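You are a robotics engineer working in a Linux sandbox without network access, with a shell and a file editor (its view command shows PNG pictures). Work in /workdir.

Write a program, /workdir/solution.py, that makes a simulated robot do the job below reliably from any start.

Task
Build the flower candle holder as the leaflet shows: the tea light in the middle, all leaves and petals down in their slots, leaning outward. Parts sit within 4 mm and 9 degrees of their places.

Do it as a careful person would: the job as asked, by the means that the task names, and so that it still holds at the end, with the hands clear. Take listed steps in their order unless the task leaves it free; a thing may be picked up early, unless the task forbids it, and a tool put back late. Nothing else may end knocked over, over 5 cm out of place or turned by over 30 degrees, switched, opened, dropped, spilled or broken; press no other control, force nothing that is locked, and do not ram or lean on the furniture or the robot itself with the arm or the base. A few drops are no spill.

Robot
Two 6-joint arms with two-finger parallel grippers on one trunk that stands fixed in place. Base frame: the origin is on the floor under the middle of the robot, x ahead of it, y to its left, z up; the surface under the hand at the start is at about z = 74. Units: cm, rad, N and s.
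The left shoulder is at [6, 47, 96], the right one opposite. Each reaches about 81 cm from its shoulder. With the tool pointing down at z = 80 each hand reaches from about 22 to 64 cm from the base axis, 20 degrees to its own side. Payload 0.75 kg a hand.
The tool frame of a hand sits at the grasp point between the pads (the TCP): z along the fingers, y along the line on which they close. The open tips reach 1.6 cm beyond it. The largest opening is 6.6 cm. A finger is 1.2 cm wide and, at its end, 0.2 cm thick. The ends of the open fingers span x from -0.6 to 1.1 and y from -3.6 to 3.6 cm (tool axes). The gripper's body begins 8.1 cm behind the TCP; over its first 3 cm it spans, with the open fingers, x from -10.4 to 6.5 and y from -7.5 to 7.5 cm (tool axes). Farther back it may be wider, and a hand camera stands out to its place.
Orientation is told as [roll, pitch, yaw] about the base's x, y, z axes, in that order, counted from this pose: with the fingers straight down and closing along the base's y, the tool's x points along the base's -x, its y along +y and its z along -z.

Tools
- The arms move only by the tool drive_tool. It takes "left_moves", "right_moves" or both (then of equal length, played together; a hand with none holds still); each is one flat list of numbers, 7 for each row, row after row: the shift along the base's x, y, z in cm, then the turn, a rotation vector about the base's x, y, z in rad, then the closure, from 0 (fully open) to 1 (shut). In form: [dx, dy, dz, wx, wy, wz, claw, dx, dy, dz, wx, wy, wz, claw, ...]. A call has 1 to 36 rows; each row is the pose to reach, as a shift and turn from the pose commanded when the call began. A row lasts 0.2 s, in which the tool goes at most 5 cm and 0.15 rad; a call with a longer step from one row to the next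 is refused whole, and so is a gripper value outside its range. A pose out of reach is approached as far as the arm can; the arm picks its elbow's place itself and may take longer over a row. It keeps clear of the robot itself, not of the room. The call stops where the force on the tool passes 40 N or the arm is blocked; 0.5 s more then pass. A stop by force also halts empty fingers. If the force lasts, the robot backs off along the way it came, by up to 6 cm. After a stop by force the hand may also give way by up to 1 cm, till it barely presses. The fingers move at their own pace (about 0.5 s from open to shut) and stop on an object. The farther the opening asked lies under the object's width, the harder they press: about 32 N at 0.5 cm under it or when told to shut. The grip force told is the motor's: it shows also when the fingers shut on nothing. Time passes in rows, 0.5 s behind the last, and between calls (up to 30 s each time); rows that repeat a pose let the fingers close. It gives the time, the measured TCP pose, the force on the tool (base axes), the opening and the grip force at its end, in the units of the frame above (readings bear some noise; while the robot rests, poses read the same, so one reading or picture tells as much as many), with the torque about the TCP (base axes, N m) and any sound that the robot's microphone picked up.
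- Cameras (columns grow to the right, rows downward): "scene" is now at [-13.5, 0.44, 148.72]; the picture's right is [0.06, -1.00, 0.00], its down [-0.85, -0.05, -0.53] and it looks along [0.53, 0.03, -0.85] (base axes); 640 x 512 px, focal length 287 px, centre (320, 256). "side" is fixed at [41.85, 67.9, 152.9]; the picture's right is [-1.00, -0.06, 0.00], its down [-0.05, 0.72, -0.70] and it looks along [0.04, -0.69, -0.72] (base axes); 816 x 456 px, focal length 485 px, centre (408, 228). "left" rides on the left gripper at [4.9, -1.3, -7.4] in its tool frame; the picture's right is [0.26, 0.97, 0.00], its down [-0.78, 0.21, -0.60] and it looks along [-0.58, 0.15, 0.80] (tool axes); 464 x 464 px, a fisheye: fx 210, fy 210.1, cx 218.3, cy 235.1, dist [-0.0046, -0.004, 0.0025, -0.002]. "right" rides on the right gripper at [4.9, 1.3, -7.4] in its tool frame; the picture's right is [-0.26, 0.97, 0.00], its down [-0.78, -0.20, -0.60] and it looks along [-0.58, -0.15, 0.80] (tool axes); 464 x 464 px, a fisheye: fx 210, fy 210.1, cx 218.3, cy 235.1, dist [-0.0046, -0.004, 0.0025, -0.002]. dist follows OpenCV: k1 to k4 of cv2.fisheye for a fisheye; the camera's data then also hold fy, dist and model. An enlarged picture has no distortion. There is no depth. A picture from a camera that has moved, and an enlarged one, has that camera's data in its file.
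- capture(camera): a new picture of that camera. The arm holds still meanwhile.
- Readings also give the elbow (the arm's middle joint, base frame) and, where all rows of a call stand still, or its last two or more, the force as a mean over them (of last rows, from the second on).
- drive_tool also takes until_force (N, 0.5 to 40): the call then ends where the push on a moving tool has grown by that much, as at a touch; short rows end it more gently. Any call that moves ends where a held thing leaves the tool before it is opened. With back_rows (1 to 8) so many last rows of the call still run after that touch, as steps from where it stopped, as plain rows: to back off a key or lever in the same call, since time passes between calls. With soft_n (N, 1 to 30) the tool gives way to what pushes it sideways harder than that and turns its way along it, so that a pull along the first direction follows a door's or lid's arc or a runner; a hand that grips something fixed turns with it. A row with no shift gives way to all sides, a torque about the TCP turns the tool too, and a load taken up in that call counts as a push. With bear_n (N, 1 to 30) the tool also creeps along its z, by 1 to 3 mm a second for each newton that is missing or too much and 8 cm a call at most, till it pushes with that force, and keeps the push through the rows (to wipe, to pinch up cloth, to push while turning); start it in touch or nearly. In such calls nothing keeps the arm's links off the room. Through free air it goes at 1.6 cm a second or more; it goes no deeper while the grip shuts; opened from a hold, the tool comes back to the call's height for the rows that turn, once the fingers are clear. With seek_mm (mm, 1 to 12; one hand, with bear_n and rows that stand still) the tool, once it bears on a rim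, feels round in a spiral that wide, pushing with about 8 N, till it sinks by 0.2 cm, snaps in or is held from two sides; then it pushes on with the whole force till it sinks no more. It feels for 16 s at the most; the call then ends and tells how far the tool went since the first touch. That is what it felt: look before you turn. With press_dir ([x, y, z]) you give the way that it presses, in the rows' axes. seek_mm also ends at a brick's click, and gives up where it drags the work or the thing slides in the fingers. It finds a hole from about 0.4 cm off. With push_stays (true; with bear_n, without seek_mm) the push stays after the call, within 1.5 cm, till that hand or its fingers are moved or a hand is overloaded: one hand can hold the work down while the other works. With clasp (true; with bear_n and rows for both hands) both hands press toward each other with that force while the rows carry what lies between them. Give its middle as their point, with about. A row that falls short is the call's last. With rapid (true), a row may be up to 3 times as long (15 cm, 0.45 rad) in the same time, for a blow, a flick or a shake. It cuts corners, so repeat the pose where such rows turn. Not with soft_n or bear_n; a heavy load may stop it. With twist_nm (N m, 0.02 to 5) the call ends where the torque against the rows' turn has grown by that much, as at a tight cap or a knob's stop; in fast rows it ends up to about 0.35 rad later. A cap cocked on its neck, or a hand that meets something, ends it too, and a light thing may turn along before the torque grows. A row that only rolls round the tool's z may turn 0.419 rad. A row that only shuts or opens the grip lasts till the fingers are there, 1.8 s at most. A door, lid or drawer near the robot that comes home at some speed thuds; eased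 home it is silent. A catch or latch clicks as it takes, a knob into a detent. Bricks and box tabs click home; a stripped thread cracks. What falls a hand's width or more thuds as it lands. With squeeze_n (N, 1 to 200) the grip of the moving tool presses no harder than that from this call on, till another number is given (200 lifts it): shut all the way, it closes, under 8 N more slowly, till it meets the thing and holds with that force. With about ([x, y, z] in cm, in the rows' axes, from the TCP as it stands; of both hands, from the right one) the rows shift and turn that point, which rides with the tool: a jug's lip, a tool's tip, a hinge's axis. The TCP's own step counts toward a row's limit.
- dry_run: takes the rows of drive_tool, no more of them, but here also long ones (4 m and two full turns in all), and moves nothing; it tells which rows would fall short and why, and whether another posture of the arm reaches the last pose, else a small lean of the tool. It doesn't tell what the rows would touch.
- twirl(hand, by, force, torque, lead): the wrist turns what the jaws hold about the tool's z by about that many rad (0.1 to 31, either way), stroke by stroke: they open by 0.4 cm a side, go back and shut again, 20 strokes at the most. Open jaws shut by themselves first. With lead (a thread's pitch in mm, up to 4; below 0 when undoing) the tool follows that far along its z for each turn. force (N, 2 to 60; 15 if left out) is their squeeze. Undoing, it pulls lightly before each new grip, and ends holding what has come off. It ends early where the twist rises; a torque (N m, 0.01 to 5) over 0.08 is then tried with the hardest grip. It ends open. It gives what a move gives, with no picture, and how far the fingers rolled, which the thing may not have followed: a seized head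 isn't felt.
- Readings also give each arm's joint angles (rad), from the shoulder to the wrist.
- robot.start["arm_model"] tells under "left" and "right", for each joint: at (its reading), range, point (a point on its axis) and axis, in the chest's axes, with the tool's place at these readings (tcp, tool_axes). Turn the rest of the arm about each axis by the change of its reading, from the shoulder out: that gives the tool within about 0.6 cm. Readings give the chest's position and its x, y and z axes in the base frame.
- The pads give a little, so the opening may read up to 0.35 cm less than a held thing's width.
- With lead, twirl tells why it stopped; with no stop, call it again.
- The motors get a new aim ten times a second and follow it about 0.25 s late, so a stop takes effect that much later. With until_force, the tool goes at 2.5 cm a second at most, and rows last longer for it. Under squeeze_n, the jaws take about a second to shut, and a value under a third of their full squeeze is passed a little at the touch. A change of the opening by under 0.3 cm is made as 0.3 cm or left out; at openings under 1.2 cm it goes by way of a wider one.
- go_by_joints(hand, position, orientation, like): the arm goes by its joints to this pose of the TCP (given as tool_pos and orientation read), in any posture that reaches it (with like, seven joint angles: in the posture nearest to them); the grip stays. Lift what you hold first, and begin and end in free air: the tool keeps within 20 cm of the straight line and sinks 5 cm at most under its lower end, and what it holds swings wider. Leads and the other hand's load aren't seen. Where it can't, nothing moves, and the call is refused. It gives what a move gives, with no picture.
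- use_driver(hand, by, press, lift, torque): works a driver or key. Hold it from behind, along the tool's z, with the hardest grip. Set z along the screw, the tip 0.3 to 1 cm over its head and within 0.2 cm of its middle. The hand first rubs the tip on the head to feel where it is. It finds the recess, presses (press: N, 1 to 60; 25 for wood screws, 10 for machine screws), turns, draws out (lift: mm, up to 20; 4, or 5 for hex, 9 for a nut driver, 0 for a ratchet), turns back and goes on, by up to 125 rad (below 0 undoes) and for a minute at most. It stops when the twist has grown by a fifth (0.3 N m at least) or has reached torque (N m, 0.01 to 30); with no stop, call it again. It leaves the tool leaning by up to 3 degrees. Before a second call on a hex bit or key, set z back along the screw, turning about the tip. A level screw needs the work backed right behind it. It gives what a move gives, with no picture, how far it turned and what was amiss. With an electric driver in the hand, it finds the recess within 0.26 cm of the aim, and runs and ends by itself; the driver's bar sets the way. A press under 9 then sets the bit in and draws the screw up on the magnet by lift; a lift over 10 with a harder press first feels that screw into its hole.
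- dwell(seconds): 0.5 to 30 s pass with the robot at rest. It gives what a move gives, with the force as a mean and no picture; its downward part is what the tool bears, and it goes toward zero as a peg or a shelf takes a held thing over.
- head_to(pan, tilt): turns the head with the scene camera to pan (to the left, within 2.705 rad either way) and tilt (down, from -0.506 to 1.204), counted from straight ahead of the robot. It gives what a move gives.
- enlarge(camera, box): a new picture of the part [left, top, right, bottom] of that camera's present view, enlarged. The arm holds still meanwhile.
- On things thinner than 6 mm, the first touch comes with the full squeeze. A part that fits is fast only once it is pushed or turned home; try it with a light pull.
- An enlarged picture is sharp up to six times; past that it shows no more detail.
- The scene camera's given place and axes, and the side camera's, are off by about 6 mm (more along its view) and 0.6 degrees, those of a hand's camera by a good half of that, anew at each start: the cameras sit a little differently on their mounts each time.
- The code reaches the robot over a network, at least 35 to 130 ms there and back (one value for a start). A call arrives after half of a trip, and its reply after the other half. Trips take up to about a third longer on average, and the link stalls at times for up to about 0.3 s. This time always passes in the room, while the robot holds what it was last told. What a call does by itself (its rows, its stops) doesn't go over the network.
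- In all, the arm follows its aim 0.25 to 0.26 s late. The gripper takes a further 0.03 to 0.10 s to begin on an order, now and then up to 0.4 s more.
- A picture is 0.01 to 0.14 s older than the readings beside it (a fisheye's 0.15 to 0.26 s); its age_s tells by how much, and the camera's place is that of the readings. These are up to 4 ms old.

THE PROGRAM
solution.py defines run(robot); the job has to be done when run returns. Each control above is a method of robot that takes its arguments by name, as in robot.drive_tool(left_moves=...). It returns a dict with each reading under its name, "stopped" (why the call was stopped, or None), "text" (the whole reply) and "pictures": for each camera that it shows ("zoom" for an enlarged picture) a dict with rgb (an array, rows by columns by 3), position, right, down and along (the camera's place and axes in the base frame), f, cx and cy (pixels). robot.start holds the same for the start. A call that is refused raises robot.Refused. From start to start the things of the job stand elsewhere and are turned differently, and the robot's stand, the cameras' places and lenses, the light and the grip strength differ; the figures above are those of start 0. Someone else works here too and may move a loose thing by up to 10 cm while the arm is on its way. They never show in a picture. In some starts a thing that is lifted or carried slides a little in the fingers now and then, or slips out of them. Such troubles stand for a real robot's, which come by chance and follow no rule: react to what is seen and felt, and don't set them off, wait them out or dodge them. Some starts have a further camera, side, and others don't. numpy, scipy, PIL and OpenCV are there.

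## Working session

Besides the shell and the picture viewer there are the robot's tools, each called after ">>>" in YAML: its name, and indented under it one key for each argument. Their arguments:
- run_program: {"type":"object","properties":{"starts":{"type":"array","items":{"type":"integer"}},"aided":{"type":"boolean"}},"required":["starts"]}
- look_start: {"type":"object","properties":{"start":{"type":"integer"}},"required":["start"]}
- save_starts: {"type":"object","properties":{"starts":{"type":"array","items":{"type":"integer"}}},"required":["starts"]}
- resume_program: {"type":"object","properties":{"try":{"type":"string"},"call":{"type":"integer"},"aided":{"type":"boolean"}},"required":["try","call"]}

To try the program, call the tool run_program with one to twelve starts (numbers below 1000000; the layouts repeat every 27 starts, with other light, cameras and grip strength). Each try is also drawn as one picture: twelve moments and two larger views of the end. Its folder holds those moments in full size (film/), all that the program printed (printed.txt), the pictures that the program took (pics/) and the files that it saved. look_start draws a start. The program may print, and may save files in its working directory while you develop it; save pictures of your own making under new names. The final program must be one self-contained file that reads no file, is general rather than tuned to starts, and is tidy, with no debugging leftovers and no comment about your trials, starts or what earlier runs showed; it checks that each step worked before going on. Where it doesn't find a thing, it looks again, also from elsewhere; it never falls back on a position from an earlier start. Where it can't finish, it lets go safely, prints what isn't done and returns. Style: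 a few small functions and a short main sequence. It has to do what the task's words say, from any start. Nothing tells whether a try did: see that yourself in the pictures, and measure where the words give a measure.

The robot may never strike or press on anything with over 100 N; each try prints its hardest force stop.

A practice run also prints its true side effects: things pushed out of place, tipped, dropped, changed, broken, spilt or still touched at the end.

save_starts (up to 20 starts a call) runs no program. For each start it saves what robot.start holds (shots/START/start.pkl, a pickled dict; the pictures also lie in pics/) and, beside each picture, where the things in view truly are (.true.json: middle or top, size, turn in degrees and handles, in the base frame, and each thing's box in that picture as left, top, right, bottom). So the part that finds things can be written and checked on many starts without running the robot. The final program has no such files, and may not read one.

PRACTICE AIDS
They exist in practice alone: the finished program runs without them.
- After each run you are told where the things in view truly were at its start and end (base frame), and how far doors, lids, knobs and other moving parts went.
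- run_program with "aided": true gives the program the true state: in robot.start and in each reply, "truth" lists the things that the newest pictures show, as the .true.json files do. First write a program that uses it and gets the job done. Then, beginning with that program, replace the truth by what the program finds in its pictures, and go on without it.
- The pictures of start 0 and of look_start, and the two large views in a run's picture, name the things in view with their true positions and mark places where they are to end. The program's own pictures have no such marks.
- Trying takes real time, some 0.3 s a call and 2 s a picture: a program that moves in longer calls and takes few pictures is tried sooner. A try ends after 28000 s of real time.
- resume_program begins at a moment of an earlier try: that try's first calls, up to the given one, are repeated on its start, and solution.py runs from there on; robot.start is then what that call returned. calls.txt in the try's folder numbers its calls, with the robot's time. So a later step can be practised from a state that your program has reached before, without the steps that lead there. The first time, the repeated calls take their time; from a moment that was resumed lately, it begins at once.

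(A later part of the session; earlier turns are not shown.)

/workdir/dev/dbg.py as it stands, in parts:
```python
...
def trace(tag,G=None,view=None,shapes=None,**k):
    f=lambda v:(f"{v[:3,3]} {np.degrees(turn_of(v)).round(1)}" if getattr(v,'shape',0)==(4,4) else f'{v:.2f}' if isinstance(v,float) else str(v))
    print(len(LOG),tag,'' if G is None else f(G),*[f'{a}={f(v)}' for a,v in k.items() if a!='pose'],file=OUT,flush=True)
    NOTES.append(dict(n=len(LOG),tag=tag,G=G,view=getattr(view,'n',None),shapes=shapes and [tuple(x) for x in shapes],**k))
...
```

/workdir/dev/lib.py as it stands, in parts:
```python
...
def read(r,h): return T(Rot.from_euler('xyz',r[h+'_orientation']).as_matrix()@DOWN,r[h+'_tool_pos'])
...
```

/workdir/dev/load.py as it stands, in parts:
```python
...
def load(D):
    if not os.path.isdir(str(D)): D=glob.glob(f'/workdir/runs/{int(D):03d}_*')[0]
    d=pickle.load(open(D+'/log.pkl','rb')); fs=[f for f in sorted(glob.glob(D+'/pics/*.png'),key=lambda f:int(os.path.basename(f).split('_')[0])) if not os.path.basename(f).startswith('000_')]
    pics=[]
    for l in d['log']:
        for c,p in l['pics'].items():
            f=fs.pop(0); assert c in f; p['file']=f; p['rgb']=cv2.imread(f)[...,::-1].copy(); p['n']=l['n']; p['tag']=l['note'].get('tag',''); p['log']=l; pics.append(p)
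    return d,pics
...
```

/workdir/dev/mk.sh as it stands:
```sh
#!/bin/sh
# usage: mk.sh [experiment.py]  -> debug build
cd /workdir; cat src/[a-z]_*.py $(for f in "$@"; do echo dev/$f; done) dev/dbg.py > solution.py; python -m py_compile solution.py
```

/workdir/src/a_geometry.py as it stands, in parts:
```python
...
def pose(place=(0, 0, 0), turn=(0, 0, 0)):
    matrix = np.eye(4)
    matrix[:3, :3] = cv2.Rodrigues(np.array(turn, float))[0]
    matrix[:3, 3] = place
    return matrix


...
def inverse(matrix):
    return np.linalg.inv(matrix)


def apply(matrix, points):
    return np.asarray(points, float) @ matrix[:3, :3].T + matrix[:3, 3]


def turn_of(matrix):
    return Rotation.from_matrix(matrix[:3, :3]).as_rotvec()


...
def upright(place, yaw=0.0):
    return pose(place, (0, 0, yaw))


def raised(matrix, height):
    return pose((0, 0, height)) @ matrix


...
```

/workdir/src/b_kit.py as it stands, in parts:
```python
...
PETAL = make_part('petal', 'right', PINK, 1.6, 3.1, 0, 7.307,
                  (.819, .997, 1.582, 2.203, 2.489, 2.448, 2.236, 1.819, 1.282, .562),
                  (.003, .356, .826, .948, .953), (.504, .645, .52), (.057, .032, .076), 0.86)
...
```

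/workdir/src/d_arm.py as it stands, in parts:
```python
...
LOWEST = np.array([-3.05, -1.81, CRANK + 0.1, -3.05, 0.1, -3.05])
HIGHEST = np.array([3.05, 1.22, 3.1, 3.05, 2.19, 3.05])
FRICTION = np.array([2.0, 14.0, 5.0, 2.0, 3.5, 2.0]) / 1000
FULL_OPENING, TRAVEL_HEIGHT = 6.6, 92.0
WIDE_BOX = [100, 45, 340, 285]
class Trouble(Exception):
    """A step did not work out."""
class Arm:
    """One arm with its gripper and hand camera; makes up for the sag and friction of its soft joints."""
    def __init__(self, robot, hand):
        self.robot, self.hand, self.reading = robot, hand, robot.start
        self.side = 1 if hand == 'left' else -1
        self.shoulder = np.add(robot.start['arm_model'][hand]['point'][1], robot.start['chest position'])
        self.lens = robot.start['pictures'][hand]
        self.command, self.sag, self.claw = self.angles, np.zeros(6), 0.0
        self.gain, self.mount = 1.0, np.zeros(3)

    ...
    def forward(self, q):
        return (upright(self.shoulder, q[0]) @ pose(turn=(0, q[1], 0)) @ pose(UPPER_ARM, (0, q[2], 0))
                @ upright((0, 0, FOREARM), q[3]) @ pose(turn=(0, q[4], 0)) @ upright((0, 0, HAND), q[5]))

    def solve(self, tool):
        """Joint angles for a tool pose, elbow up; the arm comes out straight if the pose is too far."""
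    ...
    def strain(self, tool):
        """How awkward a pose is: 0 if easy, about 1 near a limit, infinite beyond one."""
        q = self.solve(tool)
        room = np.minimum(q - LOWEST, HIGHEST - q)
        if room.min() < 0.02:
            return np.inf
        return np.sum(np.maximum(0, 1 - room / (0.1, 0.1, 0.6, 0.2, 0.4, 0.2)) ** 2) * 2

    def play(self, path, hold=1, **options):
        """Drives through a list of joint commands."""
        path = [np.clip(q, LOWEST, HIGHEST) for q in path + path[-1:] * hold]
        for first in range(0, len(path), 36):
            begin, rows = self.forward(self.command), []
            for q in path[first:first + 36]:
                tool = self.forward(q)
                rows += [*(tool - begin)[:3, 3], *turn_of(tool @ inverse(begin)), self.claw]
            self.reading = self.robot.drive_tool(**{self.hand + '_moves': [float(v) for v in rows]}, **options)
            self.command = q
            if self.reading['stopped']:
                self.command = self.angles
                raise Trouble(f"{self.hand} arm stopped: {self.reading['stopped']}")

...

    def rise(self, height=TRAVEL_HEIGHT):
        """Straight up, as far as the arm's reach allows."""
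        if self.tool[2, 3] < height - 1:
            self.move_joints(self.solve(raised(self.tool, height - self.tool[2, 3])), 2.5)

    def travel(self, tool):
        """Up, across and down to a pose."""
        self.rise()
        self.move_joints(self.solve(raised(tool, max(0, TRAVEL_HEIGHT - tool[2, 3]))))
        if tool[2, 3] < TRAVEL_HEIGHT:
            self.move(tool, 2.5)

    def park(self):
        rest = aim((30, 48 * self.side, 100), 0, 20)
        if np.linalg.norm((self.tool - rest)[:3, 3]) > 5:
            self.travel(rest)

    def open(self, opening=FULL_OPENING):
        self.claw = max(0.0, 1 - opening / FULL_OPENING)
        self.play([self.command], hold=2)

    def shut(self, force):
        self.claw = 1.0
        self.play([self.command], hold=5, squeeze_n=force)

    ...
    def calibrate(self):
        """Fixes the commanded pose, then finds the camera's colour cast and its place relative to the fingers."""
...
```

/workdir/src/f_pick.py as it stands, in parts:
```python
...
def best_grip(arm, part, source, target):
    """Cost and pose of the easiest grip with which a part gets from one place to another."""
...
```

>>> run_program:
  starts: [0]

```text
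start 0: the program ran to its end; ended at 91 s after 79 calls; force stops 0; side effects: none; picture: runs/015_start0/film.png
truly, at the start (base frame, cm): flower base middle [50.5, -2.2, 75.2], turned -96.0 degrees; yellow tea light middle [36.7, -0.3, 74.7], turned -90.0 degrees; clay leaf middle [44.0, 34.1, 77.0], turned -89.0 degrees; clay leaf middle [44.2, 26.1, 77.0], turned -89.0 degrees; clay leaf middle [44.4, 18.1, 77.0], turned -89.0 degrees; clay leaf middle [53.1, 30.3, 77.0], turned -89.0 degrees; clay leaf middle [53.3, 22.3, 77.0], turned -89.0 degrees; clay petal middle [59.5, -15.7, 77.8], turned -117.0 degrees; clay petal middle [55.9, -22.9, 77.9], turned -117.0 degrees; clay petal middle [52.3, -30.0, 77.8], turned -117.0 degrees; clay petal middle [65.8, -23.4, 77.8], turned -117.0 degrees; clay petal middle [62.2, -30.5, 77.8], turned -117.0 degrees; leaf stand middle [46.5, 26.1, 74.9], turned -89.0 degrees
truly, at the end (base frame, cm): flower base middle [50.5, -2.2, 75.2], turned -96.0 degrees; yellow tea light middle [36.7, -0.3, 74.7], turned -90.0 degrees; clay leaf middle [44.0, 34.1, 77.0], turned -89.0 degrees; clay leaf middle [44.2, 26.1, 77.0], turned -89.0 degrees; clay leaf middle [44.4, 18.1, 77.0], turned -89.0 degrees; clay leaf middle [53.1, 30.3, 77.0], turned -89.0 degrees; clay leaf middle [53.3, 22.3, 77.0], turned -89.0 degrees; clay petal middle [59.5, -15.7, 77.8], turned -117.0 degrees; clay petal middle [55.9, -22.9, 77.9], turned -117.0 degrees; clay petal middle [52.3, -30.0, 77.8], turned -117.0 degrees; clay petal middle [65.8, -23.4, 77.8], turned -117.0 degrees; clay petal middle [62.2, -30.5, 77.8], turned -117.0 degrees; leaf stand middle [46.5, 26.1, 74.9], turned -89.0 degrees; petal stand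 middle [58.0, -23.9, 74.9], turned -117.0 degrees
Traceback (most recent call last):
  File "solution.py", line 886, in run
    try: _run(Spy(robot))
  File "solution.py", line 847, in run
    G=aim((34,2,84),az,22); A.travel(raised(G,1)); A.move(G,1); q0=A.angles; J0=J(); t0=A.tool
  File "solution.py", line 413, in travel
    self.move(tool, 2.5)
  File "solution.py", line 397, in move
    raise Trouble(f'{self.hand} arm cannot reach {tool[:3, 3].round(1)}')
<run_path>.Trouble: left arm cannot reach [34.  2. 85.]

calls 79 pictures 2 clock [90.8] cpu 1
```

```bash
cd /workdir && cut -c1-190 runs/015_start0/trace.txt | sed 's/dJ=[^p]*//'
```

```text
10 arrive  lag=   2.8   -4.6    1.0   -3.0   -5.0    1.9 dq=   0.0    0.0    0.0    0.0    0.0    0.0 p=[0. 0. 0.]
11 zero    lag=   2.9   -4.8    0.1   -3.1   -4.0    2.1 dq=  -0.1    0.2    0.9    0.1   -1.1   -0.2 p=[-0.01  0.01 -0.03]
12 zero    lag=   2.7   -6.0   -0.0   -3.1   -2.6    1.9 dq=   0.1    1.4    1.1    0.0   -2.5    0.0 p=[ 0.    0.01 -0.09]
13 zero    lag=   2.8   -6.5    0.7   -3.5   -4.8    3.3 dq=   0.0    1.9    0.3    0.5   -0.2   -1.4 p=[-0.01  0.03 -0.11]
14 zero    lag=   2.6   -6.8    0.1   -3.5   -3.9    3.2 dq=   0.1    2.2    1.0    0.5   -1.2   -1.2 p=[-0.01  0.04 -0.14]
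15 zero    lag=   2.8   -6.5   -1.5   -3.7   -2.7    3.4 dq=  -0.0    1.8    2.5    0.6   -2.3   -1.5 p=[-0.03  0.06 -0.16]
16 zero    lag=   2.7   -6.6   -2.0   -3.6   -2.0    3.3 dq=   0.1    1.9    3.1    0.6   -3.0   -1.4 p=[-0.03  0.07 -0.18]
17 zero    lag=   2.7   -6.9   -1.9   -3.6   -2.8    3.3 dq=   0.1    2.3    2.9    0.5   -2.2   -1.4 p=[-0.04  0.08 -0.2 ]
18 zero    lag=   2.5   -6.8   -2.9   -3.4   -1.9    3.0 dq=   0.3    2.2    3.9    0.4   -3.1   -1.1 p=[-0.04  0.1  -0.22]
19 dwell   lag=   2.4   -6.9   -4.3   -3.5   -0.4    3.0 dq=   0.3    2.3    5.3    0.4   -4.6   -1.1 p=[-0.05  0.12 -0.26]
20 dwell   lag=   2.1   -8.2   -3.0   -2.4   -2.4    0.9 dq=   0.6    3.5    4.1   -0.7   -2.6    1.0 p=[-0.05  0.13 -0.3 ]
21 dwell   lag=   2.1   -8.1   -4.3   -2.4   -1.1    0.9 dq=   0.7    3.5    5.4   -0.6   -3.9    1.0 p=[-0.06  0.15 -0.33]
22 dwell   lag=   1.9   -8.2   -5.4   -2.3   -0.0    0.6 dq=   0.9    3.6    6.4   -0.7   -5.0    1.3 p=[-0.06  0.17 -0.36]
23 dwell   lag=   1.7   -8.3   -6.0   -2.3    0.7    0.5 dq=   1.0    3.7    7.0   -0.8   -5.7    1.4 p=[-0.06  0.18 -0.38]
24 dwell   lag=   1.3   -9.2   -4.9    0.0   -1.4   -1.8 dq=   1.4    4.6    6.0   -3.1   -3.7    3.7 p=[-0.07  0.19 -0.41]
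25 relax   lag=   0.6  -21.0   -4.1   -2.2   -5.0    3.3 dq=   0.9    5.6    5.0   -0.9    1.3    0.4 p=[-0.11  0.25 -0.47]
26 zero    lag=   0.5  -21.0   -3.2   -2.1   -5.8    3.1 dq=   0.9    5.6    4.2   -1.0    2.2    0.6 p=[-0.1   0.24 -0.45]
27 zero    lag=   0.4  -21.2   -2.5   -2.0   -6.4    3.0 dq=   1.0    5.8    3.5   -1.0    2.7    0.7 p=[-0.09  0.23 -0.44]
28 zero    lag=   0.5  -21.3   -2.0   -2.1   -6.8    3.1 dq=   0.9    5.9    3.0   -1.0    3.2    0.6 p=[-0.09  0.22 -0.43]
29 zero    lag=   0.7  -20.8   -3.5   -2.5   -3.8    3.6 dq=   0.7    5.3    4.5   -0.6    0.2    0.1 p=[-0.09  0.21 -0.43]
30 zero    lag=   0.5  -20.7   -3.2   -2.3   -4.2    3.3 dq=   0.9    5.3    4.2   -0.7    0.5    0.4 p=[-0.08  0.21 -0.42]
31 zero    lag=   0.6  -20.0   -3.7   -2.4   -4.4    3.4 dq=   0.9    4.6    4.7   -0.7    0.7    0.3 p=[-0.09  0.22 -0.4 ]
32 zero    lag=   0.7  -20.2   -3.3   -2.4   -4.6    3.5 dq=   0.7    4.8    4.3   -0.6    0.9    0.1 p=[-0.09  0.21 -0.4 ]
33 zero    lag=   0.7  -20.0   -3.2   -2.4   -4.8    3.5 dq=   0.7    4.6    4.2   -0.6    1.2    0.1 p=[-0.09  0.21 -0.39]
34 should  lag=   0.7  -16.0   -3.2   -2.4   -4.8    3.5 dq=   0.7    4.6    4.2   -0.6    1.2    0.1 p=[-0.09  0.21 -0.39]
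35 should  lag=   0.6  -13.2   -2.3   -2.4    0.3    2.5 dq=   0.8    5.8    3.2   -0.7   -4.0    1.2 p=[-0.03  0.11 -0.38]
36 should  lag=   0.4   -9.2   -2.6   -6.9    0.5    5.1 dq=   1.0    5.8    3.6    3.8   -4.2   -1.4 p=[ 0.02  0.15 -0.39]
37 should  lag=   0.6   -5.6   -1.7   -3.4   -1.9    5.2 dq=   0.8    6.2    2.7    0.3   -1.8   -1.5 p=[-0.03  0.14 -0.4 ]
38 should  lag=   0.2   -2.4   -3.4   -2.0    0.7    1.8 dq=   1.2    7.0    4.3   -1.1   -4.4    1.8 p=[-0.04  0.16 -0.48]
39 should  lag=   0.6   -3.9   -3.0   -2.2   -1.2    3.4 dq=   0.9   12.5    3.9   -0.8   -2.4    0.3 p=[-0.1   0.23 -0.77]
40 should  lag=   0.5   -1.3   -4.0   -2.3    1.2    3.4 dq=   1.0   13.9    4.9   -0.8   -4.9    0.3 p=[-0.1   0.24 -0.86]
41 should  lag=   1.2   -2.9   -4.6   -3.3    0.4    4.1 dq=   0.2   19.5    5.5    0.2   -4.0   -0.4 p=[-0.18  0.32 -1.18]
45 arrive  lag=   3.1   -6.5    2.1    0.1   -7.1   -5.7 dq=   0.0    0.0    0.0    0.0    0.0    0.0 p=[0. 0. 0.]
46 zero    lag=   3.0   -6.5    1.3    0.0   -6.4   -5.5 dq=   0.1   -0.1    0.8    0.1   -0.7   -0.2 p=[ 0.    0.01 -0.02]
47 zero    lag=   2.9   -7.9    3.3    0.6   -8.8   -6.0 dq=   0.2    1.4   -1.2   -0.4    1.7    0.3 p=[ 0.    0.02 -0.04]
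48 zero    lag=   2.6   -8.1    2.7    0.4   -7.9   -5.9 dq=   0.5    1.6   -0.5   -0.3    0.8    0.1 p=[ 0.01  0.03 -0.07]
49 zero    lag=   2.6   -8.1    1.8    0.3   -7.2   -5.6 dq=   0.6    1.5    0.3   -0.2    0.1   -0.1 p=[ 0.01  0.04 -0.09]
50 zero    lag=   2.5   -8.0    1.0    0.2   -6.5   -5.4 dq=   0.6    1.5    1.1   -0.1   -0.7   -0.3 p=[ 0.01  0.05 -0.11]
51 zero    lag=   2.4   -7.8    0.3    0.2   -5.9   -5.2 dq=   0.7    1.3    1.8   -0.1   -1.2   -0.5 p=[ 0.01  0.06 -0.12]
52 zero    lag=   2.3   -9.1    2.4    0.7   -8.6   -5.8 dq=   0.9    2.6   -0.3   -0.6    1.4    0.1 p=[ 0.01  0.07 -0.13]
53 zero    lag=   2.2   -9.1    1.5    0.6   -7.8   -5.6 dq=   0.9    2.5    0.6   -0.5    0.7   -0.1 p=[ 0.01  0.08 -0.15]
54 dwell   lag=   2.3   -9.3    0.2    0.5   -6.4   -4.9 dq=   0.8    2.7    1.9   -0.4   -0.7   -0.9 p=[ 0.    0.09 -0.2 ]
55 dwell   lag=   2.4   -9.2   -1.0    0.4   -5.4   -4.3 dq=   0.7    2.7    3.1   -0.2   -1.7   -1.4 p=[-0.01  0.1  -0.23]
56 dwell   lag=   2.2  -10.7    1.2    0.7   -6.9   -4.8 dq=   0.9    4.2    0.9   -0.5   -0.2   -0.9 p=[ 0.    0.09 -0.25]
57 dwell   lag=   2.2  -10.8    0.3    0.5   -6.0   -4.4 dq=   1.0    4.3    1.8   -0.4   -1.1   -1.3 p=[ 0.    0.1  -0.28]
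58 dwell   lag=   2.1  -10.8   -0.5    0.4   -5.3   -4.2 dq=   1.0    4.2    2.6   -0.3   -1.9   -1.5 p=[ 0.    0.11 -0.3 ]
59 dwell   lag=   2.3   -9.8   -3.1    0.2   -3.5   -4.3 dq=   0.8    3.3    5.2   -0.1   -3.6   -1.5 p=[-0.02  0.13 -0.32]
60 relax   lag=  -0.5  -21.2   -3.3    2.6   -2.1   -0.5 dq=   1.3    4.5    3.5   -2.7   -1.5   -0.9 p=[-0.04  0.14 -0.35]
61 zero    lag=  -0.4  -21.0   -3.6    2.6   -2.1   -0.3 dq=   1.2    4.3    3.8   -2.7   -1.6   -1.1 p=[-0.05  0.14 -0.35]
62 zero    lag=  -0.3  -20.9   -4.2    2.5   -1.3   -1.0 dq=   1.2    4.2    4.4   -2.5   -2.3   -0.4 p=[-0.05  0.14 -0.36]
63 zero    lag=  -0.4  -20.7   -4.9    2.4   -0.8   -0.9 dq=   1.2    4.0    5.1   -2.5   -2.9   -0.6 p=[-0.05  0.15 -0.37]
64 zero    lag=  -0.2  -20.6   -5.2    2.4   -0.7   -0.7 dq=   1.1    3.8    5.4   -2.5   -2.9   -0.8 p=[-0.06  0.15 -0.37]
65 zero    lag=  -0.7  -21.0   -5.5    2.3    0.1   -0.7 dq=   1.5    4.2    5.7   -2.3   -3.7   -0.7 p=[-0.04  0.16 -0.4 ]
66 zero    lag=  -0.7  -21.0   -5.5    2.3    0.1   -0.7 dq=   1.5    4.2    5.7   -2.3   -3.7   -0.7 p=[-0.04  0.16 -0.4 ]
67 zero    lag=  -0.6  -20.6   -6.5    2.2    0.7   -0.4 dq=   1.4    3.9    6.7   -2.3   -4.3   -1.1 p=[-0.05  0.17 -0.41]
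68 zero    lag=  -0.6  -20.6   -6.5    2.2    0.7   -0.4 dq=   1.4    3.9    6.7   -2.3   -4.3   -1.1 p=[-0.05  0.17 -0.41]
69 should  lag=  -0.0  -17.4   -5.2    0.9   -2.8    1.2 dq=   0.8    4.7    5.4   -1.0   -0.9   -2.7 p=[-0.06  0.2  -0.4 ]
70 should  lag=  -0.1  -13.1   -5.8    0.9   -2.4    1.3 dq=   0.9    4.4    6.0   -0.9   -1.2   -2.8 p=[-0.06  0.21 -0.4 ]
71 should  lag=  -0.4   -8.6   -6.5    2.1    1.5    2.6 dq=   1.2    3.9    6.7   -2.1   -5.1   -4.1 p=[-0.05  0.15 -0.41]
72 should  lag=  -0.5   -4.4   -7.6    1.4    4.3    3.0 dq=   1.3    3.7    7.8   -1.5   -7.9   -4.5 p=[-0.03  0.13 -0.43]
73 should  lag=   0.1  -10.7   -3.6    2.8   -6.3    3.8 dq=   0.7   14.0    3.8   -2.8    2.7   -5.2 p=[-0.15  0.32 -0.85]
74 should  lag=   0.6   -6.2   -5.2    3.1    1.0    3.5 dq=   0.2   13.5    5.4   -3.2   -4.7   -5.0 p=[-0.15  0.2  -0.88]
75 should  lag=   0.5  -10.8   -2.9    5.1   -4.5   -0.4 dq=   0.3   22.1    3.1   -5.2    0.9   -1.1 p=[-0.23  0.34 -1.27]
76 should  lag=   0.5   -7.3   -1.8    5.4   -5.7    1.1 dq=   0.4   22.6    2.0   -5.5    2.1   -2.6 p=[-0.23  0.34 -1.27]
```

```bash
cd /workdir && cut -c1-230 runs/015_start0/trace.txt | sed 's/lag=[^d]*//' | sed -n '1,16p;33,47p;56,70p'; python - <<'E'
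import pickle
d=pickle.load(open('runs/015_start0/log.pkl','rb'))
for l in d['log'][9:24]: r=l['reply']; print(r['clock'],r['left_tool_pos'],r['left_orientation'],r['left_joint angles'],r['left_elbow'],r['left_force'])
E
```

```text
10 arrive  dq=   0.0    0.0    0.0    0.0    0.0    0.0 dJ=   0.0    0.0    0.0    0.0    0.0    0.0 p=[0. 0. 0.]
11 zero    dq=  -0.1    0.2    0.9    0.1   -1.1   -0.2 dJ=   0.0    0.0    2.0    0.0    0.0    0.0 p=[-0.01  0.01 -0.03]
12 zero    dq=   0.1    1.4    1.1    0.0   -2.5    0.0 dJ=   0.0    0.0    2.0    0.0    0.0    0.0 p=[ 0.    0.01 -0.09]
13 zero    dq=   0.0    1.9    0.3    0.5   -0.2   -1.4 dJ=   0.0    0.0    2.0    0.0    0.0    0.0 p=[-0.01  0.03 -0.11]
14 zero    dq=   0.1    2.2    1.0    0.5   -1.2   -1.2 dJ=   0.0    1.0    3.0    2.0   -2.0    0.0 p=[-0.01  0.04 -0.14]
15 zero    dq=  -0.0    1.8    2.5    0.6   -2.3   -1.5 dJ=   0.0    1.0    3.0    2.0   -2.0    0.0 p=[-0.03  0.06 -0.16]
16 zero    dq=   0.1    1.9    3.1    0.6   -3.0   -1.4 dJ=   0.0    1.0    3.0    2.0   -2.0    0.0 p=[-0.03  0.07 -0.18]
17 zero    dq=   0.1    2.3    2.9    0.5   -2.2   -1.4 dJ=   0.0    1.0    3.0    2.0   -2.0    0.0 p=[-0.04  0.08 -0.2 ]
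18 zero    dq=   0.3    2.2    3.9    0.4   -3.1   -1.1 dJ=   0.0    1.0    5.0    2.0   -2.0    0.0 p=[-0.04  0.1  -0.22]
19 dwell   dq=   0.3    2.3    5.3    0.4   -4.6   -1.1 dJ=   0.0    1.0    5.0    2.0   -2.0    0.0 p=[-0.05  0.12 -0.26]
20 dwell   dq=   0.6    3.5    4.1   -0.7   -2.6    1.0 dJ=   0.0    3.0    5.0    2.0   -2.0    0.0 p=[-0.05  0.13 -0.3 ]
21 dwell   dq=   0.7    3.5    5.4   -0.6   -3.9    1.0 dJ=   0.0    3.0    5.0    2.0   -2.0    0.0 p=[-0.06  0.15 -0.33]
22 dwell   dq=   0.9    3.6    6.4   -0.7   -5.0    1.3 dJ=   0.0    3.0    5.0    2.0   -4.0    0.0 p=[-0.06  0.17 -0.36]
23 dwell   dq=   1.0    3.7    7.0   -0.8   -5.7    1.4 dJ=   0.0    3.0    7.0    2.0   -4.0    0.0 p=[-0.06  0.18 -0.38]
24 dwell   dq=   1.4    4.6    6.0   -3.1   -3.7    3.7 dJ=   0.0    5.0    7.0    2.0   -4.0    0.0 p=[-0.07  0.19 -0.41]
25 relax   dq=   0.9    5.6    5.0   -0.9    1.3    0.4 dJ=   0.0    5.0    7.0    2.0    2.0    0.0 p=[-0.11  0.25 -0.47]
45 arrive  dq=   0.0    0.0    0.0    0.0    0.0    0.0 dJ=   0.0    0.0    0.0    0.0    0.0    0.0 p=[0. 0. 0.]
46 zero    dq=   0.1   -0.1    0.8    0.1   -0.7   -0.2 dJ=   0.0    0.0    2.0    0.0    0.0    0.0 p=[ 0.    0.01 -0.02]
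47 zero    dq=   0.2    1.4   -1.2   -0.4    1.7    0.3 dJ=   0.0    0.0    2.0    0.0    0.0    0.0 p=[ 0.    0.02 -0.04]
48 zero    dq=   0.5    1.6   -0.5   -0.3    0.8    0.1 dJ=   0.0    0.0    2.0    0.0    0.0    0.0 p=[ 0.01  0.03 -0.07]
49 zero    dq=   0.6    1.5    0.3   -0.2    0.1   -0.1 dJ=   0.0    0.0    2.0    0.0    0.0    0.0 p=[ 0.01  0.04 -0.09]
50 zero    dq=   0.6    1.5    1.1   -0.1   -0.7   -0.3 dJ=   0.0    0.0    2.0    0.0    0.0    0.0 p=[ 0.01  0.05 -0.11]
51 zero    dq=   0.7    1.3    1.8   -0.1   -1.2   -0.5 dJ=   0.0    2.0    2.0    0.0    0.0    0.0 p=[ 0.01  0.06 -0.12]
52 zero    dq=   0.9    2.6   -0.3   -0.6    1.4    0.1 dJ=   0.0    2.0    2.0    0.0    0.0    0.0 p=[ 0.01  0.07 -0.13]
53 zero    dq=   0.9    2.5    0.6   -0.5    0.7   -0.1 dJ=   0.0    2.0    4.0    0.0   -1.0    0.0 p=[ 0.01  0.08 -0.15]
54 dwell   dq=   0.8    2.7    1.9   -0.4   -0.7   -0.9 dJ=   0.0    2.0    4.0    0.0   -1.0    0.0 p=[ 0.    0.09 -0.2 ]
55 dwell   dq=   0.7    2.7    3.1   -0.2   -1.7   -1.4 dJ=   0.0    2.0    4.0    0.0   -1.0    0.0 p=[-0.01  0.1  -0.23]
56 dwell   dq=   0.9    4.2    0.9   -0.5   -0.2   -0.9 dJ=   0.0    4.0    4.0    0.0   -1.0    0.0 p=[ 0.    0.09 -0.25]
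57 dwell   dq=   1.0    4.3    1.8   -0.4   -1.1   -1.3 dJ=   0.0    4.0    4.0    0.0   -1.0    0.0 p=[ 0.    0.1  -0.28]
58 dwell   dq=   1.0    4.2    2.6   -0.3   -1.9   -1.5 dJ=   0.0    4.0    4.0    0.0   -1.0    0.0 p=[ 0.    0.11 -0.3 ]
59 dwell   dq=   0.8    3.3    5.2   -0.1   -3.6   -1.5 dJ=   0.0    4.0    4.0    0.0   -1.0    0.0 p=[-0.02  0.13 -0.32]
68 zero    dq=   1.4    3.9    6.7   -2.3   -4.3   -1.1 dJ=   0.0    4.0    7.0    2.0   -3.0    0.0 p=[-0.05  0.17 -0.41]
69 should  dq=   0.8    4.7    5.4   -1.0   -0.9   -2.7 dJ=   0.0    4.0    7.0    2.0   -1.0    0.0 p=[-0.06  0.2  -0.4 ]
70 should  dq=   0.9    4.4    6.0   -0.9   -1.2   -2.8 dJ=   0.0    4.0    6.0    2.0    0.0    0.0 p=[-0.06  0.21 -0.4 ]
71 should  dq=   1.2    3.9    6.7   -2.1   -5.1   -4.1 dJ=   0.0    4.0    6.0    2.0   -3.0    2.0 p=[-0.05  0.15 -0.41]
72 should  dq=   1.3    3.7    7.8   -1.5   -7.9   -4.5 dJ=   0.0    6.0    7.0    0.0   -5.0    4.0 p=[-0.03  0.13 -0.43]
73 should  dq=   0.7   14.0    3.8   -2.8    2.7   -5.2 dJ=   0.0   13.0    6.0    4.0    2.0    4.0 p=[-0.15  0.32 -0.85]
74 should  dq=   0.2   13.5    5.4   -3.2   -4.7   -5.0 dJ=   0.0   13.0    7.0    4.0   -5.0    4.0 p=[-0.15  0.2  -0.88]
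75 should  dq=   0.3   22.1    3.1   -5.2    0.9   -1.1 dJ=   0.0   23.0    4.0    6.0    2.0    0.0 p=[-0.23  0.34 -1.27]
76 should  dq=   0.4   22.6    2.0   -5.5    2.1   -2.6 dJ=   0.0   23.0    4.0    6.0    2.0    0.0 p=[-0.23  0.34 -1.27]
13.5 [34.0, 2.0, 83.99] [0.002, -0.389, -0.976] [1.021, 0.531, 0.0, 1.618, -0.033, 0.604, 0.068] [16.6, 29.7, 118.91] [1.7, -0.7, 2.5]
14.3 [33.99, 2.01, 83.96] [0.002, -0.389, -0.976] [1.021, 0.531, 0.0, 1.62, -0.033, 0.604, 0.068] [16.6, 29.7, 118.91] [-0.2, -1.4, 3.0]
15.1 [34.0, 2.01, 83.9] [0.002, -0.389, -0.976] [1.021, 0.531, 0.0, 1.62, -0.033, 0.604, 0.068] [16.59, 29.7, 118.79] [0.1, -0.8, 2.4]
15.8 [33.99, 2.03, 83.88] [0.002, -0.387, -0.975] [1.021, 0.531, 0.0, 1.62, -0.033, 0.604, 0.068] [16.59, 29.7, 118.79] [0.7, -0.6, 2.1]
16.6 [33.99, 2.04, 83.85] [0.002, -0.387, -0.975] [1.021, 0.532, 0.0, 1.621, -0.031, 0.602, 0.068] [16.59, 29.7, 118.79] [-0.6, -0.7, 2.4]
17.4 [33.97, 2.06, 83.83] [0.002, -0.387, -0.975] [1.021, 0.532, 0.0, 1.621, -0.031, 0.602, 0.068] [16.59, 29.7, 118.79] [0.2, -0.7, 2.5]
18.1 [33.97, 2.07, 83.81] [0.002, -0.387, -0.975] [1.021, 0.532, 0.0, 1.621, -0.031, 0.602, 0.068] [16.6, 29.61, 118.82] [-1.1, 0.6, 2.2]
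19.0 [33.96, 2.08, 83.79] [0.002, -0.386, -0.975] [1.021, 0.532, 0.0, 1.621, -0.031, 0.602, 0.068] [16.6, 29.61, 118.82] [-0.4, -0.1, 1.7]
19.8 [33.96, 2.1, 83.77] [0.002, -0.386, -0.975] [1.021, 0.532, 0.0, 1.623, -0.031, 0.602, 0.068] [16.6, 29.61, 118.82] [0.1, 0.2, 1.9]
21.3 [33.95, 2.12, 83.73] [0.002, -0.386, -0.975] [1.021, 0.532, 0.0, 1.623, -0.031, 0.602, 0.068] [16.71, 29.62, 118.79] [-0.2, 1.0, 2.0]
22.9 [33.95, 2.13, 83.69] [0.002, -0.384, -0.976] [1.021, 0.534, 0.0, 1.623, -0.031, 0.602, 0.068] [16.71, 29.62, 118.79] [-0.1, 0.7, 1.7]
24.4 [33.94, 2.15, 83.66] [0.002, -0.384, -0.976] [1.021, 0.534, 0.0, 1.623, -0.031, 0.602, 0.068] [16.71, 29.62, 118.79] [-0.2, 0.5, 2.0]
26.0 [33.94, 2.17, 83.63] [0.002, -0.384, -0.976] [1.021, 0.534, 0.0, 1.623, -0.031, 0.6, 0.068] [16.71, 29.62, 118.79] [-0.1, 0.6, 1.8]
27.6 [33.94, 2.18, 83.61] [0.002, -0.384, -0.976] [1.021, 0.534, 0.0, 1.625, -0.031, 0.6, 0.068] [16.71, 29.62, 118.79] [-0.4, 0.4, 1.1]
29.1 [33.93, 2.19, 83.58] [0.001, -0.382, -0.976] [1.021, 0.536, 0.0, 1.625, -0.031, 0.6, 0.068] [16.71, 29.62, 118.79] [-0.1, 0.7, 0.9]
```

```bash
cd /workdir && cat > dev/lags.py <<'E'
import pickle,glob,numpy as np,sys
np.set_printoptions(precision=1,suppress=True,linewidth=200)
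for D in sorted(glob.glob('/workdir/runs/*')):
    if int(D.split('/')[-1][:3])<int(sys.argv[1]): continue
    try: d=pickle.load(open(D+'/log.pkl','rb'))
    except: continue
    for h in ('left','right'):
        N=[l['note'] for l in d['log'] if l['note'].get('hand')==h and 'q0' in l['note'] and l['n']>9]
        if len(N)<5: continue
        dq=np.array([n['q']-n['q0'] for n in N])*1e3; lag=np.array([n['cmd']-n['q'] for n in N])*1e3
        s=''
        for j in range(6):
            for sg in (1,-1):
                x=lag[sg*dq[:,j]>8,j]
                s+=f'{np.median(x):5.0f}~{1.48*np.median(abs(x-np.median(x))):<2.0f}' if len(x) else '    -   '
            s+='|'
        print(D.split('/')[-1].ljust(12),h[0],s)
d=pickle.load(open(D+'/log.pkl','rb')); print([l['reply'].keys() for l in d['log'] if l['call']=='enlarge'][:1],[l['pics'] for l in d['log'] if l['call']=='enlarge'][:1])
E
python dev/lags.py 11
```

```text
012_start0   l     4~2    -2~1 |   -3~3   -39~7 |   -0~3   -17~2 |    2~3    -4~3 |    5~3    -4~4 |    5~2    -3~3 |
012_start0   r     2~2    -2~1 |   -4~3   -46~8 |    2~3   -16~5 |    4~3    -2~4 |    4~5    -4~4 |    1~5    -2~3 |
013_start0   l     4~3    -4~1 |   -6~2   -48~5 |    3~2   -15~6 |    2~0    -4~0 |    2~2    -6~5 |    3~4    -1~3 |
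013_start0   r    15~2    -2~3 |   -2~3   -21~3 |   10~7   -16~1 |   -0~3     8~2 |    2~2     0~3 |    2~4     1~10|
014_start0   l     5~2    -3~1 |   -7~3   -50~2 |    0~3   -11~3 |    0~2    -2~3 |    0~3    -4~3 |   -0~3    -1~4 |
014_start0   r    15~2    -4~1 |   -0~7   -22~5 |   10~10  -17~0 |    1~2     5~6 |    4~3    -1~4 |    4~8    -2~3 |
015_start0   l     3~0    -4~0 |   -6~1   -44~3 |   -0~2   -19~7 |    7~2    -4~4 |    6~7    -5~3 |   -2~1    -3~7 |
[dict_keys(['stopped', 'text', '1.65 times; it has an f, cx and cy of its own'])] [{'zoom': {'position': array([ 31.6, -16.1,  98.4]), 'right': array([-0.3,  1. ,  0. ]), 'down': array([0.6, 0.1, 0.8]), 'along': array([ 0.7,  0.2, -0.7]), 'f': 346.5, 'cx': 201.3, 'cy': 245.5, 'age_s': 0.245}}]
```

```bash
cd /workdir && python - <<'E'
s=open('src/d_arm.py').read()
s=s.replace("""FRICTION = np.array([2.0, 14.0, 5.0, 2.0, 3.5, 2.0]) / 1000
""","""USUAL_LAGS = np.array([(-3, -46, -13, -3, -4, -2), (3, -5, 1, 2, 3, 2)]) / 1000
""")
s=s.replace("""        self.command, self.sag, self.claw = self.angles, np.zeros(6), 0.0
""","""        self.command, self.lags, self.claw = self.angles, USUAL_LAGS.copy(), 0.0
""")
a=s.index("    def play("); b=s.index("    def rise(")
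s=s[:a]+'''    def play(self, path, **options):
        """Drives through a list of joint commands."""
        path = [np.clip(q, LOWEST, HIGHEST) for q in path]
        for first in range(0, len(path), 36):
            begin, rows = self.forward(self.command), []
            for q in path[first:first + 36]:
                tool = self.forward(q)
                rows += [*(tool - begin)[:3, 3], *turn_of(tool @ inverse(begin)), self.claw]
            self.reading = self.robot.drive_tool(**{self.hand + '_moves': [float(v) for v in rows]}, **options)
            self.command = q
            if self.reading['stopped']:
                self.command = self.angles
                raise Trouble(f"{self.hand} arm stopped: {self.reading['stopped']}")

    def line(self, start, end, pace):
        """Joint angles from start to end, with the tool's height changing evenly."""
        tools = [self.forward(q) for q in np.linspace(start, end, 13)]
        longest = max(max(np.linalg.norm((b - a)[:3, 3]) / pace, np.linalg.norm(turn_of(b @ inverse(a))) / 0.12)
                      for a, b in zip(tools, tools[1:]))
        path = np.linspace(start, end, int(longest * 12) + 2)
        for q, height in zip(path, np.linspace(tools[0][2, 3], tools[-1][2, 3], len(path))):
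            q[:3] = self.solve(raised(self.forward(q), height - self.forward(q)[2, 3]))[:3]
        return path

    def move_joints(self, q, pace=3.5, free=True):
        """Brings the joints to q, leading each by its lag. In free air it ends with their friction unloaded."""
        q = np.clip(q, LOWEST, HIGHEST)
        path, moving = self.line(self.angles, q, pace), np.abs(q - self.angles) > 0.0005
        way = (path[-1] > path[-2]).astype(int), np.arange(6)
        commands = [np.where(moving, step + self.lags[way], self.command) for step in (*path, q, q)]
        self.play(commands + [np.where(moving, q + self.lags.mean(0), self.command)] * free)
        if free:
            self.lags[way] += 0.5 * moving * (q - self.angles).clip(-0.01, 0.01)
            self.lags = self.lags.clip(USUAL_LAGS - 0.02, USUAL_LAGS + 0.02)

    def steps_to(self, riding, target):
        """Turns of waist, shoulder and elbow that take a point given in the tool's frame to a target."""
        q, point = self.angles, apply(self.tool, riding)
        slopes = [(apply(self.forward(q + step), riding) - point) / 1e-4 for step in 1e-4 * np.eye(6)[:3]]
        return np.r_[np.linalg.solve(np.transpose(slopes), target - point), 0, 0, 0]

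    def line_up(self, riding, target):
        """Hovers so that the shoulder alone can lower a point onto a target; the jerky wrist stays as it is."""
        for _ in range(10):
            steps = self.steps_to(riding, target) - (0, HOVER, 0, 0, 0, 0)
            steps[np.abs(steps) < (0.0007, 0.005, 0.0018, 1, 1, 1)] = 0
            trace('   up', None, steps=steps[:3] * 1000)
            if not steps.any():
                break
            self.move_joints(self.angles + steps, 0.5)

    def lower(self, riding, target, beyond):
        """Lowers by the shoulder alone; what the point meets at the target is pressed with 2 N a cm beyond."""
        turn = self.steps_to(riding, target)[1] + beyond / np.linalg.norm((target - self.shoulder)[:2])
        self.move_joints(self.angles + (0, turn, 0, 0, 0, 0), 0.15, free=False)

    def move(self, tool, pace=3.5):
        if self.strain(tool) == np.inf:
            raise Trouble(f'{self.hand} arm cannot reach {tool[:3, 3].round(1)}')
        self.move_joints(self.solve(tool), pace)

'''+s[b:]
s=s.replace("FULL_OPENING, TRAVEL_HEIGHT = 6.6, 92.0","FULL_OPENING, TRAVEL_HEIGHT, HOVER = 6.6, 92.0, 0.013")
s=s.replace("self.play([self.command], hold=2)","self.play([self.command] * 3)").replace("self.play([self.command], hold=5, squeeze_n=force)","self.play([self.command] * 6, squeeze_n=force)")
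open('src/d_arm.py','w').write(s)
E
cat > dev/e8.py <<'E'
def run(robot):
    arms=Arm(robot,'left'),Arm(robot,'right'); rng=np.random.default_rng(int(robot.start['left_tool_pos'][0]*100))
    for A in arms: A.calibrate(); A.park()
    for A in arms:
        for i in range(8):
            while 1:
                az=rng.uniform(-180,180); P=upright((33,0,86),np.radians(az))@pose((4,0,0)); part=PETAL
                c,hold=best_grip(A,part,P,P)
                if c<9: break
            foot=apply(inverse(hold),(0,0,-1.3)); tg=P[:3,3]
            A.travel(raised(P,6)@hold); A.move(raised(P,2.3)@hold,1); e0=apply(A.tool,foot)-tg-(0,0,1)
            tg=tg+np.r_[rng.normal(0,.15,2),0]
            n=len(LOG); A.line_up(foot,tg); n=len(LOG)-n; h=(apply(A.tool,foot)-tg)[2]
            def miss():
                s=A.steps_to(foot,tg); s[[0,2]]=0; d=apply(A.forward(A.angles+s),foot)-tg
                q=A.angles
                for k in range(3): s[1]+=(apply(A.forward(q+s),foot)-tg)[2]/55
                return apply(upright((0,0,0),-q[0]),apply(A.forward(q+s),foot)-tg)[:2]*10
            m0=miss(); A.lower(foot,tg,0)
            trace('RES',None,hand=A.hand[0],n=n,e0=e0*10,h=h,m0=m0,m1=miss(),z=(apply(A.tool,foot)-tg)[2],lags=(A.lags[:,:3].T.ravel()*1e3).round())
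        A.park()
E
sh dev/mk.sh e8.py
```

```text
(no output)
```

>>> run_program:
  starts: [1,2,3]
  aided: true

```text
start 1: the program ran to its end; ended at 36 s after 18 calls; force stops 0; side effects: none; picture: runs/016_start1/film.png
truly, at the start (base frame, cm): flower base middle [52.8, 2.5, 75.2], turned -89.0 degrees; yellow tea light middle [40.3, 4.6, 74.7], turned -90.0 degrees; clay leaf middle [54.3, 33.2, 77.0], turned -81.0 degrees; clay leaf middle [55.5, 25.3, 77.0], turned -81.0 degrees; clay leaf middle [56.7, 17.4, 77.0], turned -81.0 degrees; clay leaf middle [63.8, 30.6, 77.0], turned -81.0 degrees; clay leaf middle [65.0, 22.7, 77.0], turned -81.0 degrees; clay petal middle [45.3, -8.6, 77.8], turned -100.0 degrees; clay petal middle [43.9, -16.5, 77.9], turned -100.0 degrees; clay petal middle [42.5, -24.4, 77.8], turned -100.0 degrees; clay petal middle [53.4, -14.1, 77.8], turned -100.0 degrees; clay petal middle [52.1, -22.0, 77.8], turned -100.0 degrees; leaf stand middle [57.7, 25.6, 74.9], turned -81.0 degrees; petal stand middle [46.2, -16.9, 74.9], turned -100.0 degrees
truly, at the end (base frame, cm): flower base middle [52.8, 2.5, 75.2], turned -89.0 degrees; yellow tea light middle [40.3, 4.6, 74.7], turned -90.0 degrees; clay leaf middle [54.3, 33.2, 77.0], turned -81.0 degrees; clay leaf middle [55.5, 25.3, 77.0], turned -81.0 degrees; clay leaf middle [56.7, 17.4, 77.0], turned -81.0 degrees; clay leaf middle [63.8, 30.6, 77.0], turned -81.0 degrees; clay leaf middle [65.0, 22.7, 77.0], turned -81.0 degrees; clay petal middle [45.3, -8.6, 77.8], turned -100.0 degrees; clay petal middle [43.9, -16.5, 77.9], turned -100.0 degrees; clay petal middle [42.5, -24.4, 77.8], turned -100.0 degrees; clay petal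 middle [53.4, -14.1, 77.8], turned -100.0 degrees; clay petal middle [52.1, -22.0, 77.8], turned -100.0 degrees; petal stand middle [46.2, -16.9, 74.9], turned -100.0 degrees; leaf stand middle [57.7, 25.6, 74.9], turned -81.0 degrees
Traceback (most recent call last):
  File "solution.py", line 903, in run
    try: _run(Spy(robot))
  File "solution.py", line 870, in run
    trace('RES',None,hand=A.hand[0],n=n,e0=e0*10,h=h,m0=m0,m1=miss(),z=(apply(A.tool,foot)-tg)[2],lags=(A.lags[:,:3].T.ravel()*1e3).round())
  File "solution.py", line 900, in trace
    NOTES.append(dict(n=len(LOG),tag=tag,G=G,view=getattr(view,'n',None),shapes=shapes and [tuple(x) for x in shapes],**k))
TypeError: dict() got multiple values for keyword argument 'n'

calls 18 pictures 2 clock [36.3] cpu 1

start 2: the program ran to its end; ended at 33 s after 17 calls; force stops 0; side effects: none; picture: runs/016_start2/film.png
truly, at the start (base frame, cm): flower base middle [48.2, -3.1, 75.2], turned -61.0 degrees; yellow tea light middle [51.2, 13.3, 74.7], turned -68.0 degrees; clay leaf middle [46.7, 36.4, 77.0], turned -98.0 degrees; clay leaf middle [45.5, 28.5, 77.0], turned -98.0 degrees; clay leaf middle [44.4, 20.6, 77.0], turned -98.0 degrees; clay leaf middle [55.0, 31.2, 77.0], turned -98.0 degrees; clay leaf middle [53.9, 23.3, 77.0], turned -98.0 degrees; clay petal middle [46.6, -18.0, 77.8], turned -80.0 degrees; clay petal middle [47.9, -25.9, 77.9], turned -80.0 degrees; clay petal middle [49.3, -33.8, 77.8], turned -80.0 degrees; clay petal middle [56.1, -20.4, 77.8], turned -80.0 degrees; clay petal middle [57.5, -28.3, 77.8], turned -80.0 degrees; leaf stand middle [47.7, 28.2, 74.9], turned -98.0 degrees; petal stand middle [50.3, -25.5, 74.9], turned -80.0 degrees
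truly, at the end (base frame, cm): flower base middle [48.2, -3.1, 75.2], turned -61.0 degrees; yellow tea light middle [51.2, 13.3, 74.7], turned -68.0 degrees; clay leaf middle [46.7, 36.4, 77.0], turned -98.0 degrees; clay leaf middle [45.5, 28.5, 77.0], turned -98.0 degrees; clay leaf middle [44.4, 20.6, 77.0], turned -98.0 degrees; clay leaf middle [55.0, 31.2, 77.0], turned -98.0 degrees; clay leaf middle [53.9, 23.3, 77.0], turned -98.0 degrees; clay petal middle [46.6, -18.0, 77.8], turned -80.0 degrees; clay petal middle [47.9, -25.9, 77.9], turned -80.0 degrees; clay petal middle [49.3, -33.8, 77.8], turned -80.0 degrees; clay petal middle [56.1, -20.4, 77.8], turned -80.0 degrees; clay petal middle [57.5, -28.3, 77.8], turned -80.0 degrees; petal stand middle [50.3, -25.5, 74.9], turned -80.0 degrees; leaf stand middle [47.7, 28.2, 74.9], turned -98.0 degrees
Traceback (most recent call last):
  File "solution.py", line 903, in run
    try: _run(Spy(robot))
  File "solution.py", line 870, in run
    trace('RES',None,hand=A.hand[0],n=n,e0=e0*10,h=h,m0=m0,m1=miss(),z=(apply(A.tool,foot)-tg)[2],lags=(A.lags[:,:3].T.ravel()*1e3).round())
  File "solution.py", line 900, in trace
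    NOTES.append(dict(n=len(LOG),tag=tag,G=G,view=getattr(view,'n',None),shapes=shapes and [tuple(x) for x in shapes],**k))
TypeError: dict() got multiple values for keyword argument 'n'

calls 17 pictures 2 clock [33.2] cpu 1

start 3: the program ran to its end; ended at 35 s after 17 calls; force stops 0; side effects: none; picture: runs/016_start3/film.png
truly, at the start (base frame, cm): flower base middle [48.8, -1.0, 75.2], turned -85.0 degrees; yellow tea light middle [38.7, 14.0, 74.7], turned -107.0 degrees; clay leaf middle [52.0, 40.8, 77.0], turned -118.0 degrees; clay leaf middle [48.2, 33.8, 77.0], turned -118.0 degrees; clay leaf middle [44.4, 26.7, 77.0], turned -118.0 degrees; clay leaf middle [58.0, 33.0, 77.0], turned -118.0 degrees; clay leaf middle [54.2, 26.0, 77.0], turned -118.0 degrees; clay petal middle [61.5, -14.1, 77.8], turned -127.0 degrees; clay petal middle [56.6, -20.5, 77.9], turned -127.0 degrees; clay petal middle [51.7, -26.8, 77.8], turned -127.0 degrees; clay petal middle [66.2, -22.8, 77.8], turned -127.0 degrees; clay petal middle [61.3, -29.1, 77.8], turned -127.0 degrees; petal stand middle [58.5, -21.9, 74.9], turned -127.0 degrees; leaf stand middle [50.2, 32.7, 74.9], turned -118.0 degrees
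truly, at the end (base frame, cm): flower base middle [48.8, -1.0, 75.2], turned -85.0 degrees; yellow tea light middle [38.7, 14.0, 74.7], turned -107.0 degrees; clay leaf middle [52.0, 40.8, 77.0], turned -118.0 degrees; clay leaf middle [48.2, 33.8, 77.0], turned -118.0 degrees; clay leaf middle [44.4, 26.7, 77.0], turned -118.0 degrees; clay leaf middle [58.0, 33.0, 77.0], turned -118.0 degrees; clay leaf middle [54.2, 26.0, 77.0], turned -118.0 degrees; clay petal middle [61.5, -14.1, 77.8], turned -127.0 degrees; clay petal middle [56.6, -20.5, 77.9], turned -127.0 degrees; clay petal middle [51.7, -26.8, 77.8], turned -127.0 degrees; clay petal middle [66.2, -22.8, 77.8], turned -127.0 degrees; clay petal middle [61.3, -29.1, 77.8], turned -127.0 degrees; leaf stand middle [50.2, 32.7, 74.9], turned -118.0 degrees; petal stand middle [58.5, -21.9, 74.9], turned -127.0 degrees
Traceback (most recent call last):
  File "solution.py", line 903, in run
    try: _run(Spy(robot))
  File "solution.py", line 870, in run
    trace('RES',None,hand=A.hand[0],n=n,e0=e0*10,h=h,m0=m0,m1=miss(),z=(apply(A.tool,foot)-tg)[2],lags=(A.lags[:,:3].T.ravel()*1e3).round())
  File "solution.py", line 900, in trace
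    NOTES.append(dict(n=len(LOG),tag=tag,G=G,view=getattr(view,'n',None),shapes=shapes and [tuple(x) for x in shapes],**k))
TypeError: dict() got multiple values for keyword argument 'n'

calls 17 pictures 2 clock [34.8] cpu 1
```

```bash
cd /workdir && grep -h RES runs/016_*/trace.txt | cut -d' ' -f3-; grep -h -A12 RES runs/016_start1/trace.txt | head -40
```

```text
 hand=l n=7 e0=[ 0.29  1.54 -2.29] h=0.62 m0=[-0.32  0.23] m1=[-0.66  0.61] z=-0.11 lags=[ -3.   3. -48.  -7. -11.  -4.]
 hand=l n=6 e0=[-1.48  0.37 -1.79] h=0.55 m0=[-0.36  0.  ] m1=[-0.06  0.35] z=0.08 lags=[ -2.   1. -49.  -7. -12.   2.]
 hand=l n=5 e0=[-0.24 -0.85  4.07] h=0.52 m0=[-0.34  0.01] m1=[0.75 0.03] z=-0.02 lags=[ -3.   3. -44.  -7.  -8.   5.]
18 RES  hand=l n=7 e0=[ 0.29  1.54 -2.29] h=0.62 m0=[-0.32  0.23] m1=[-0.66  0.61] z=-0.11 lags=[ -3.   3. -48.  -7. -11.  -4.]
```

```bash
cd /workdir && sed -i 's/hand=A.hand\[0\],n=n/hand=A.hand[0],its=n/' dev/e8.py && sh dev/mk.sh e8.py
```

```text
(no output)
```

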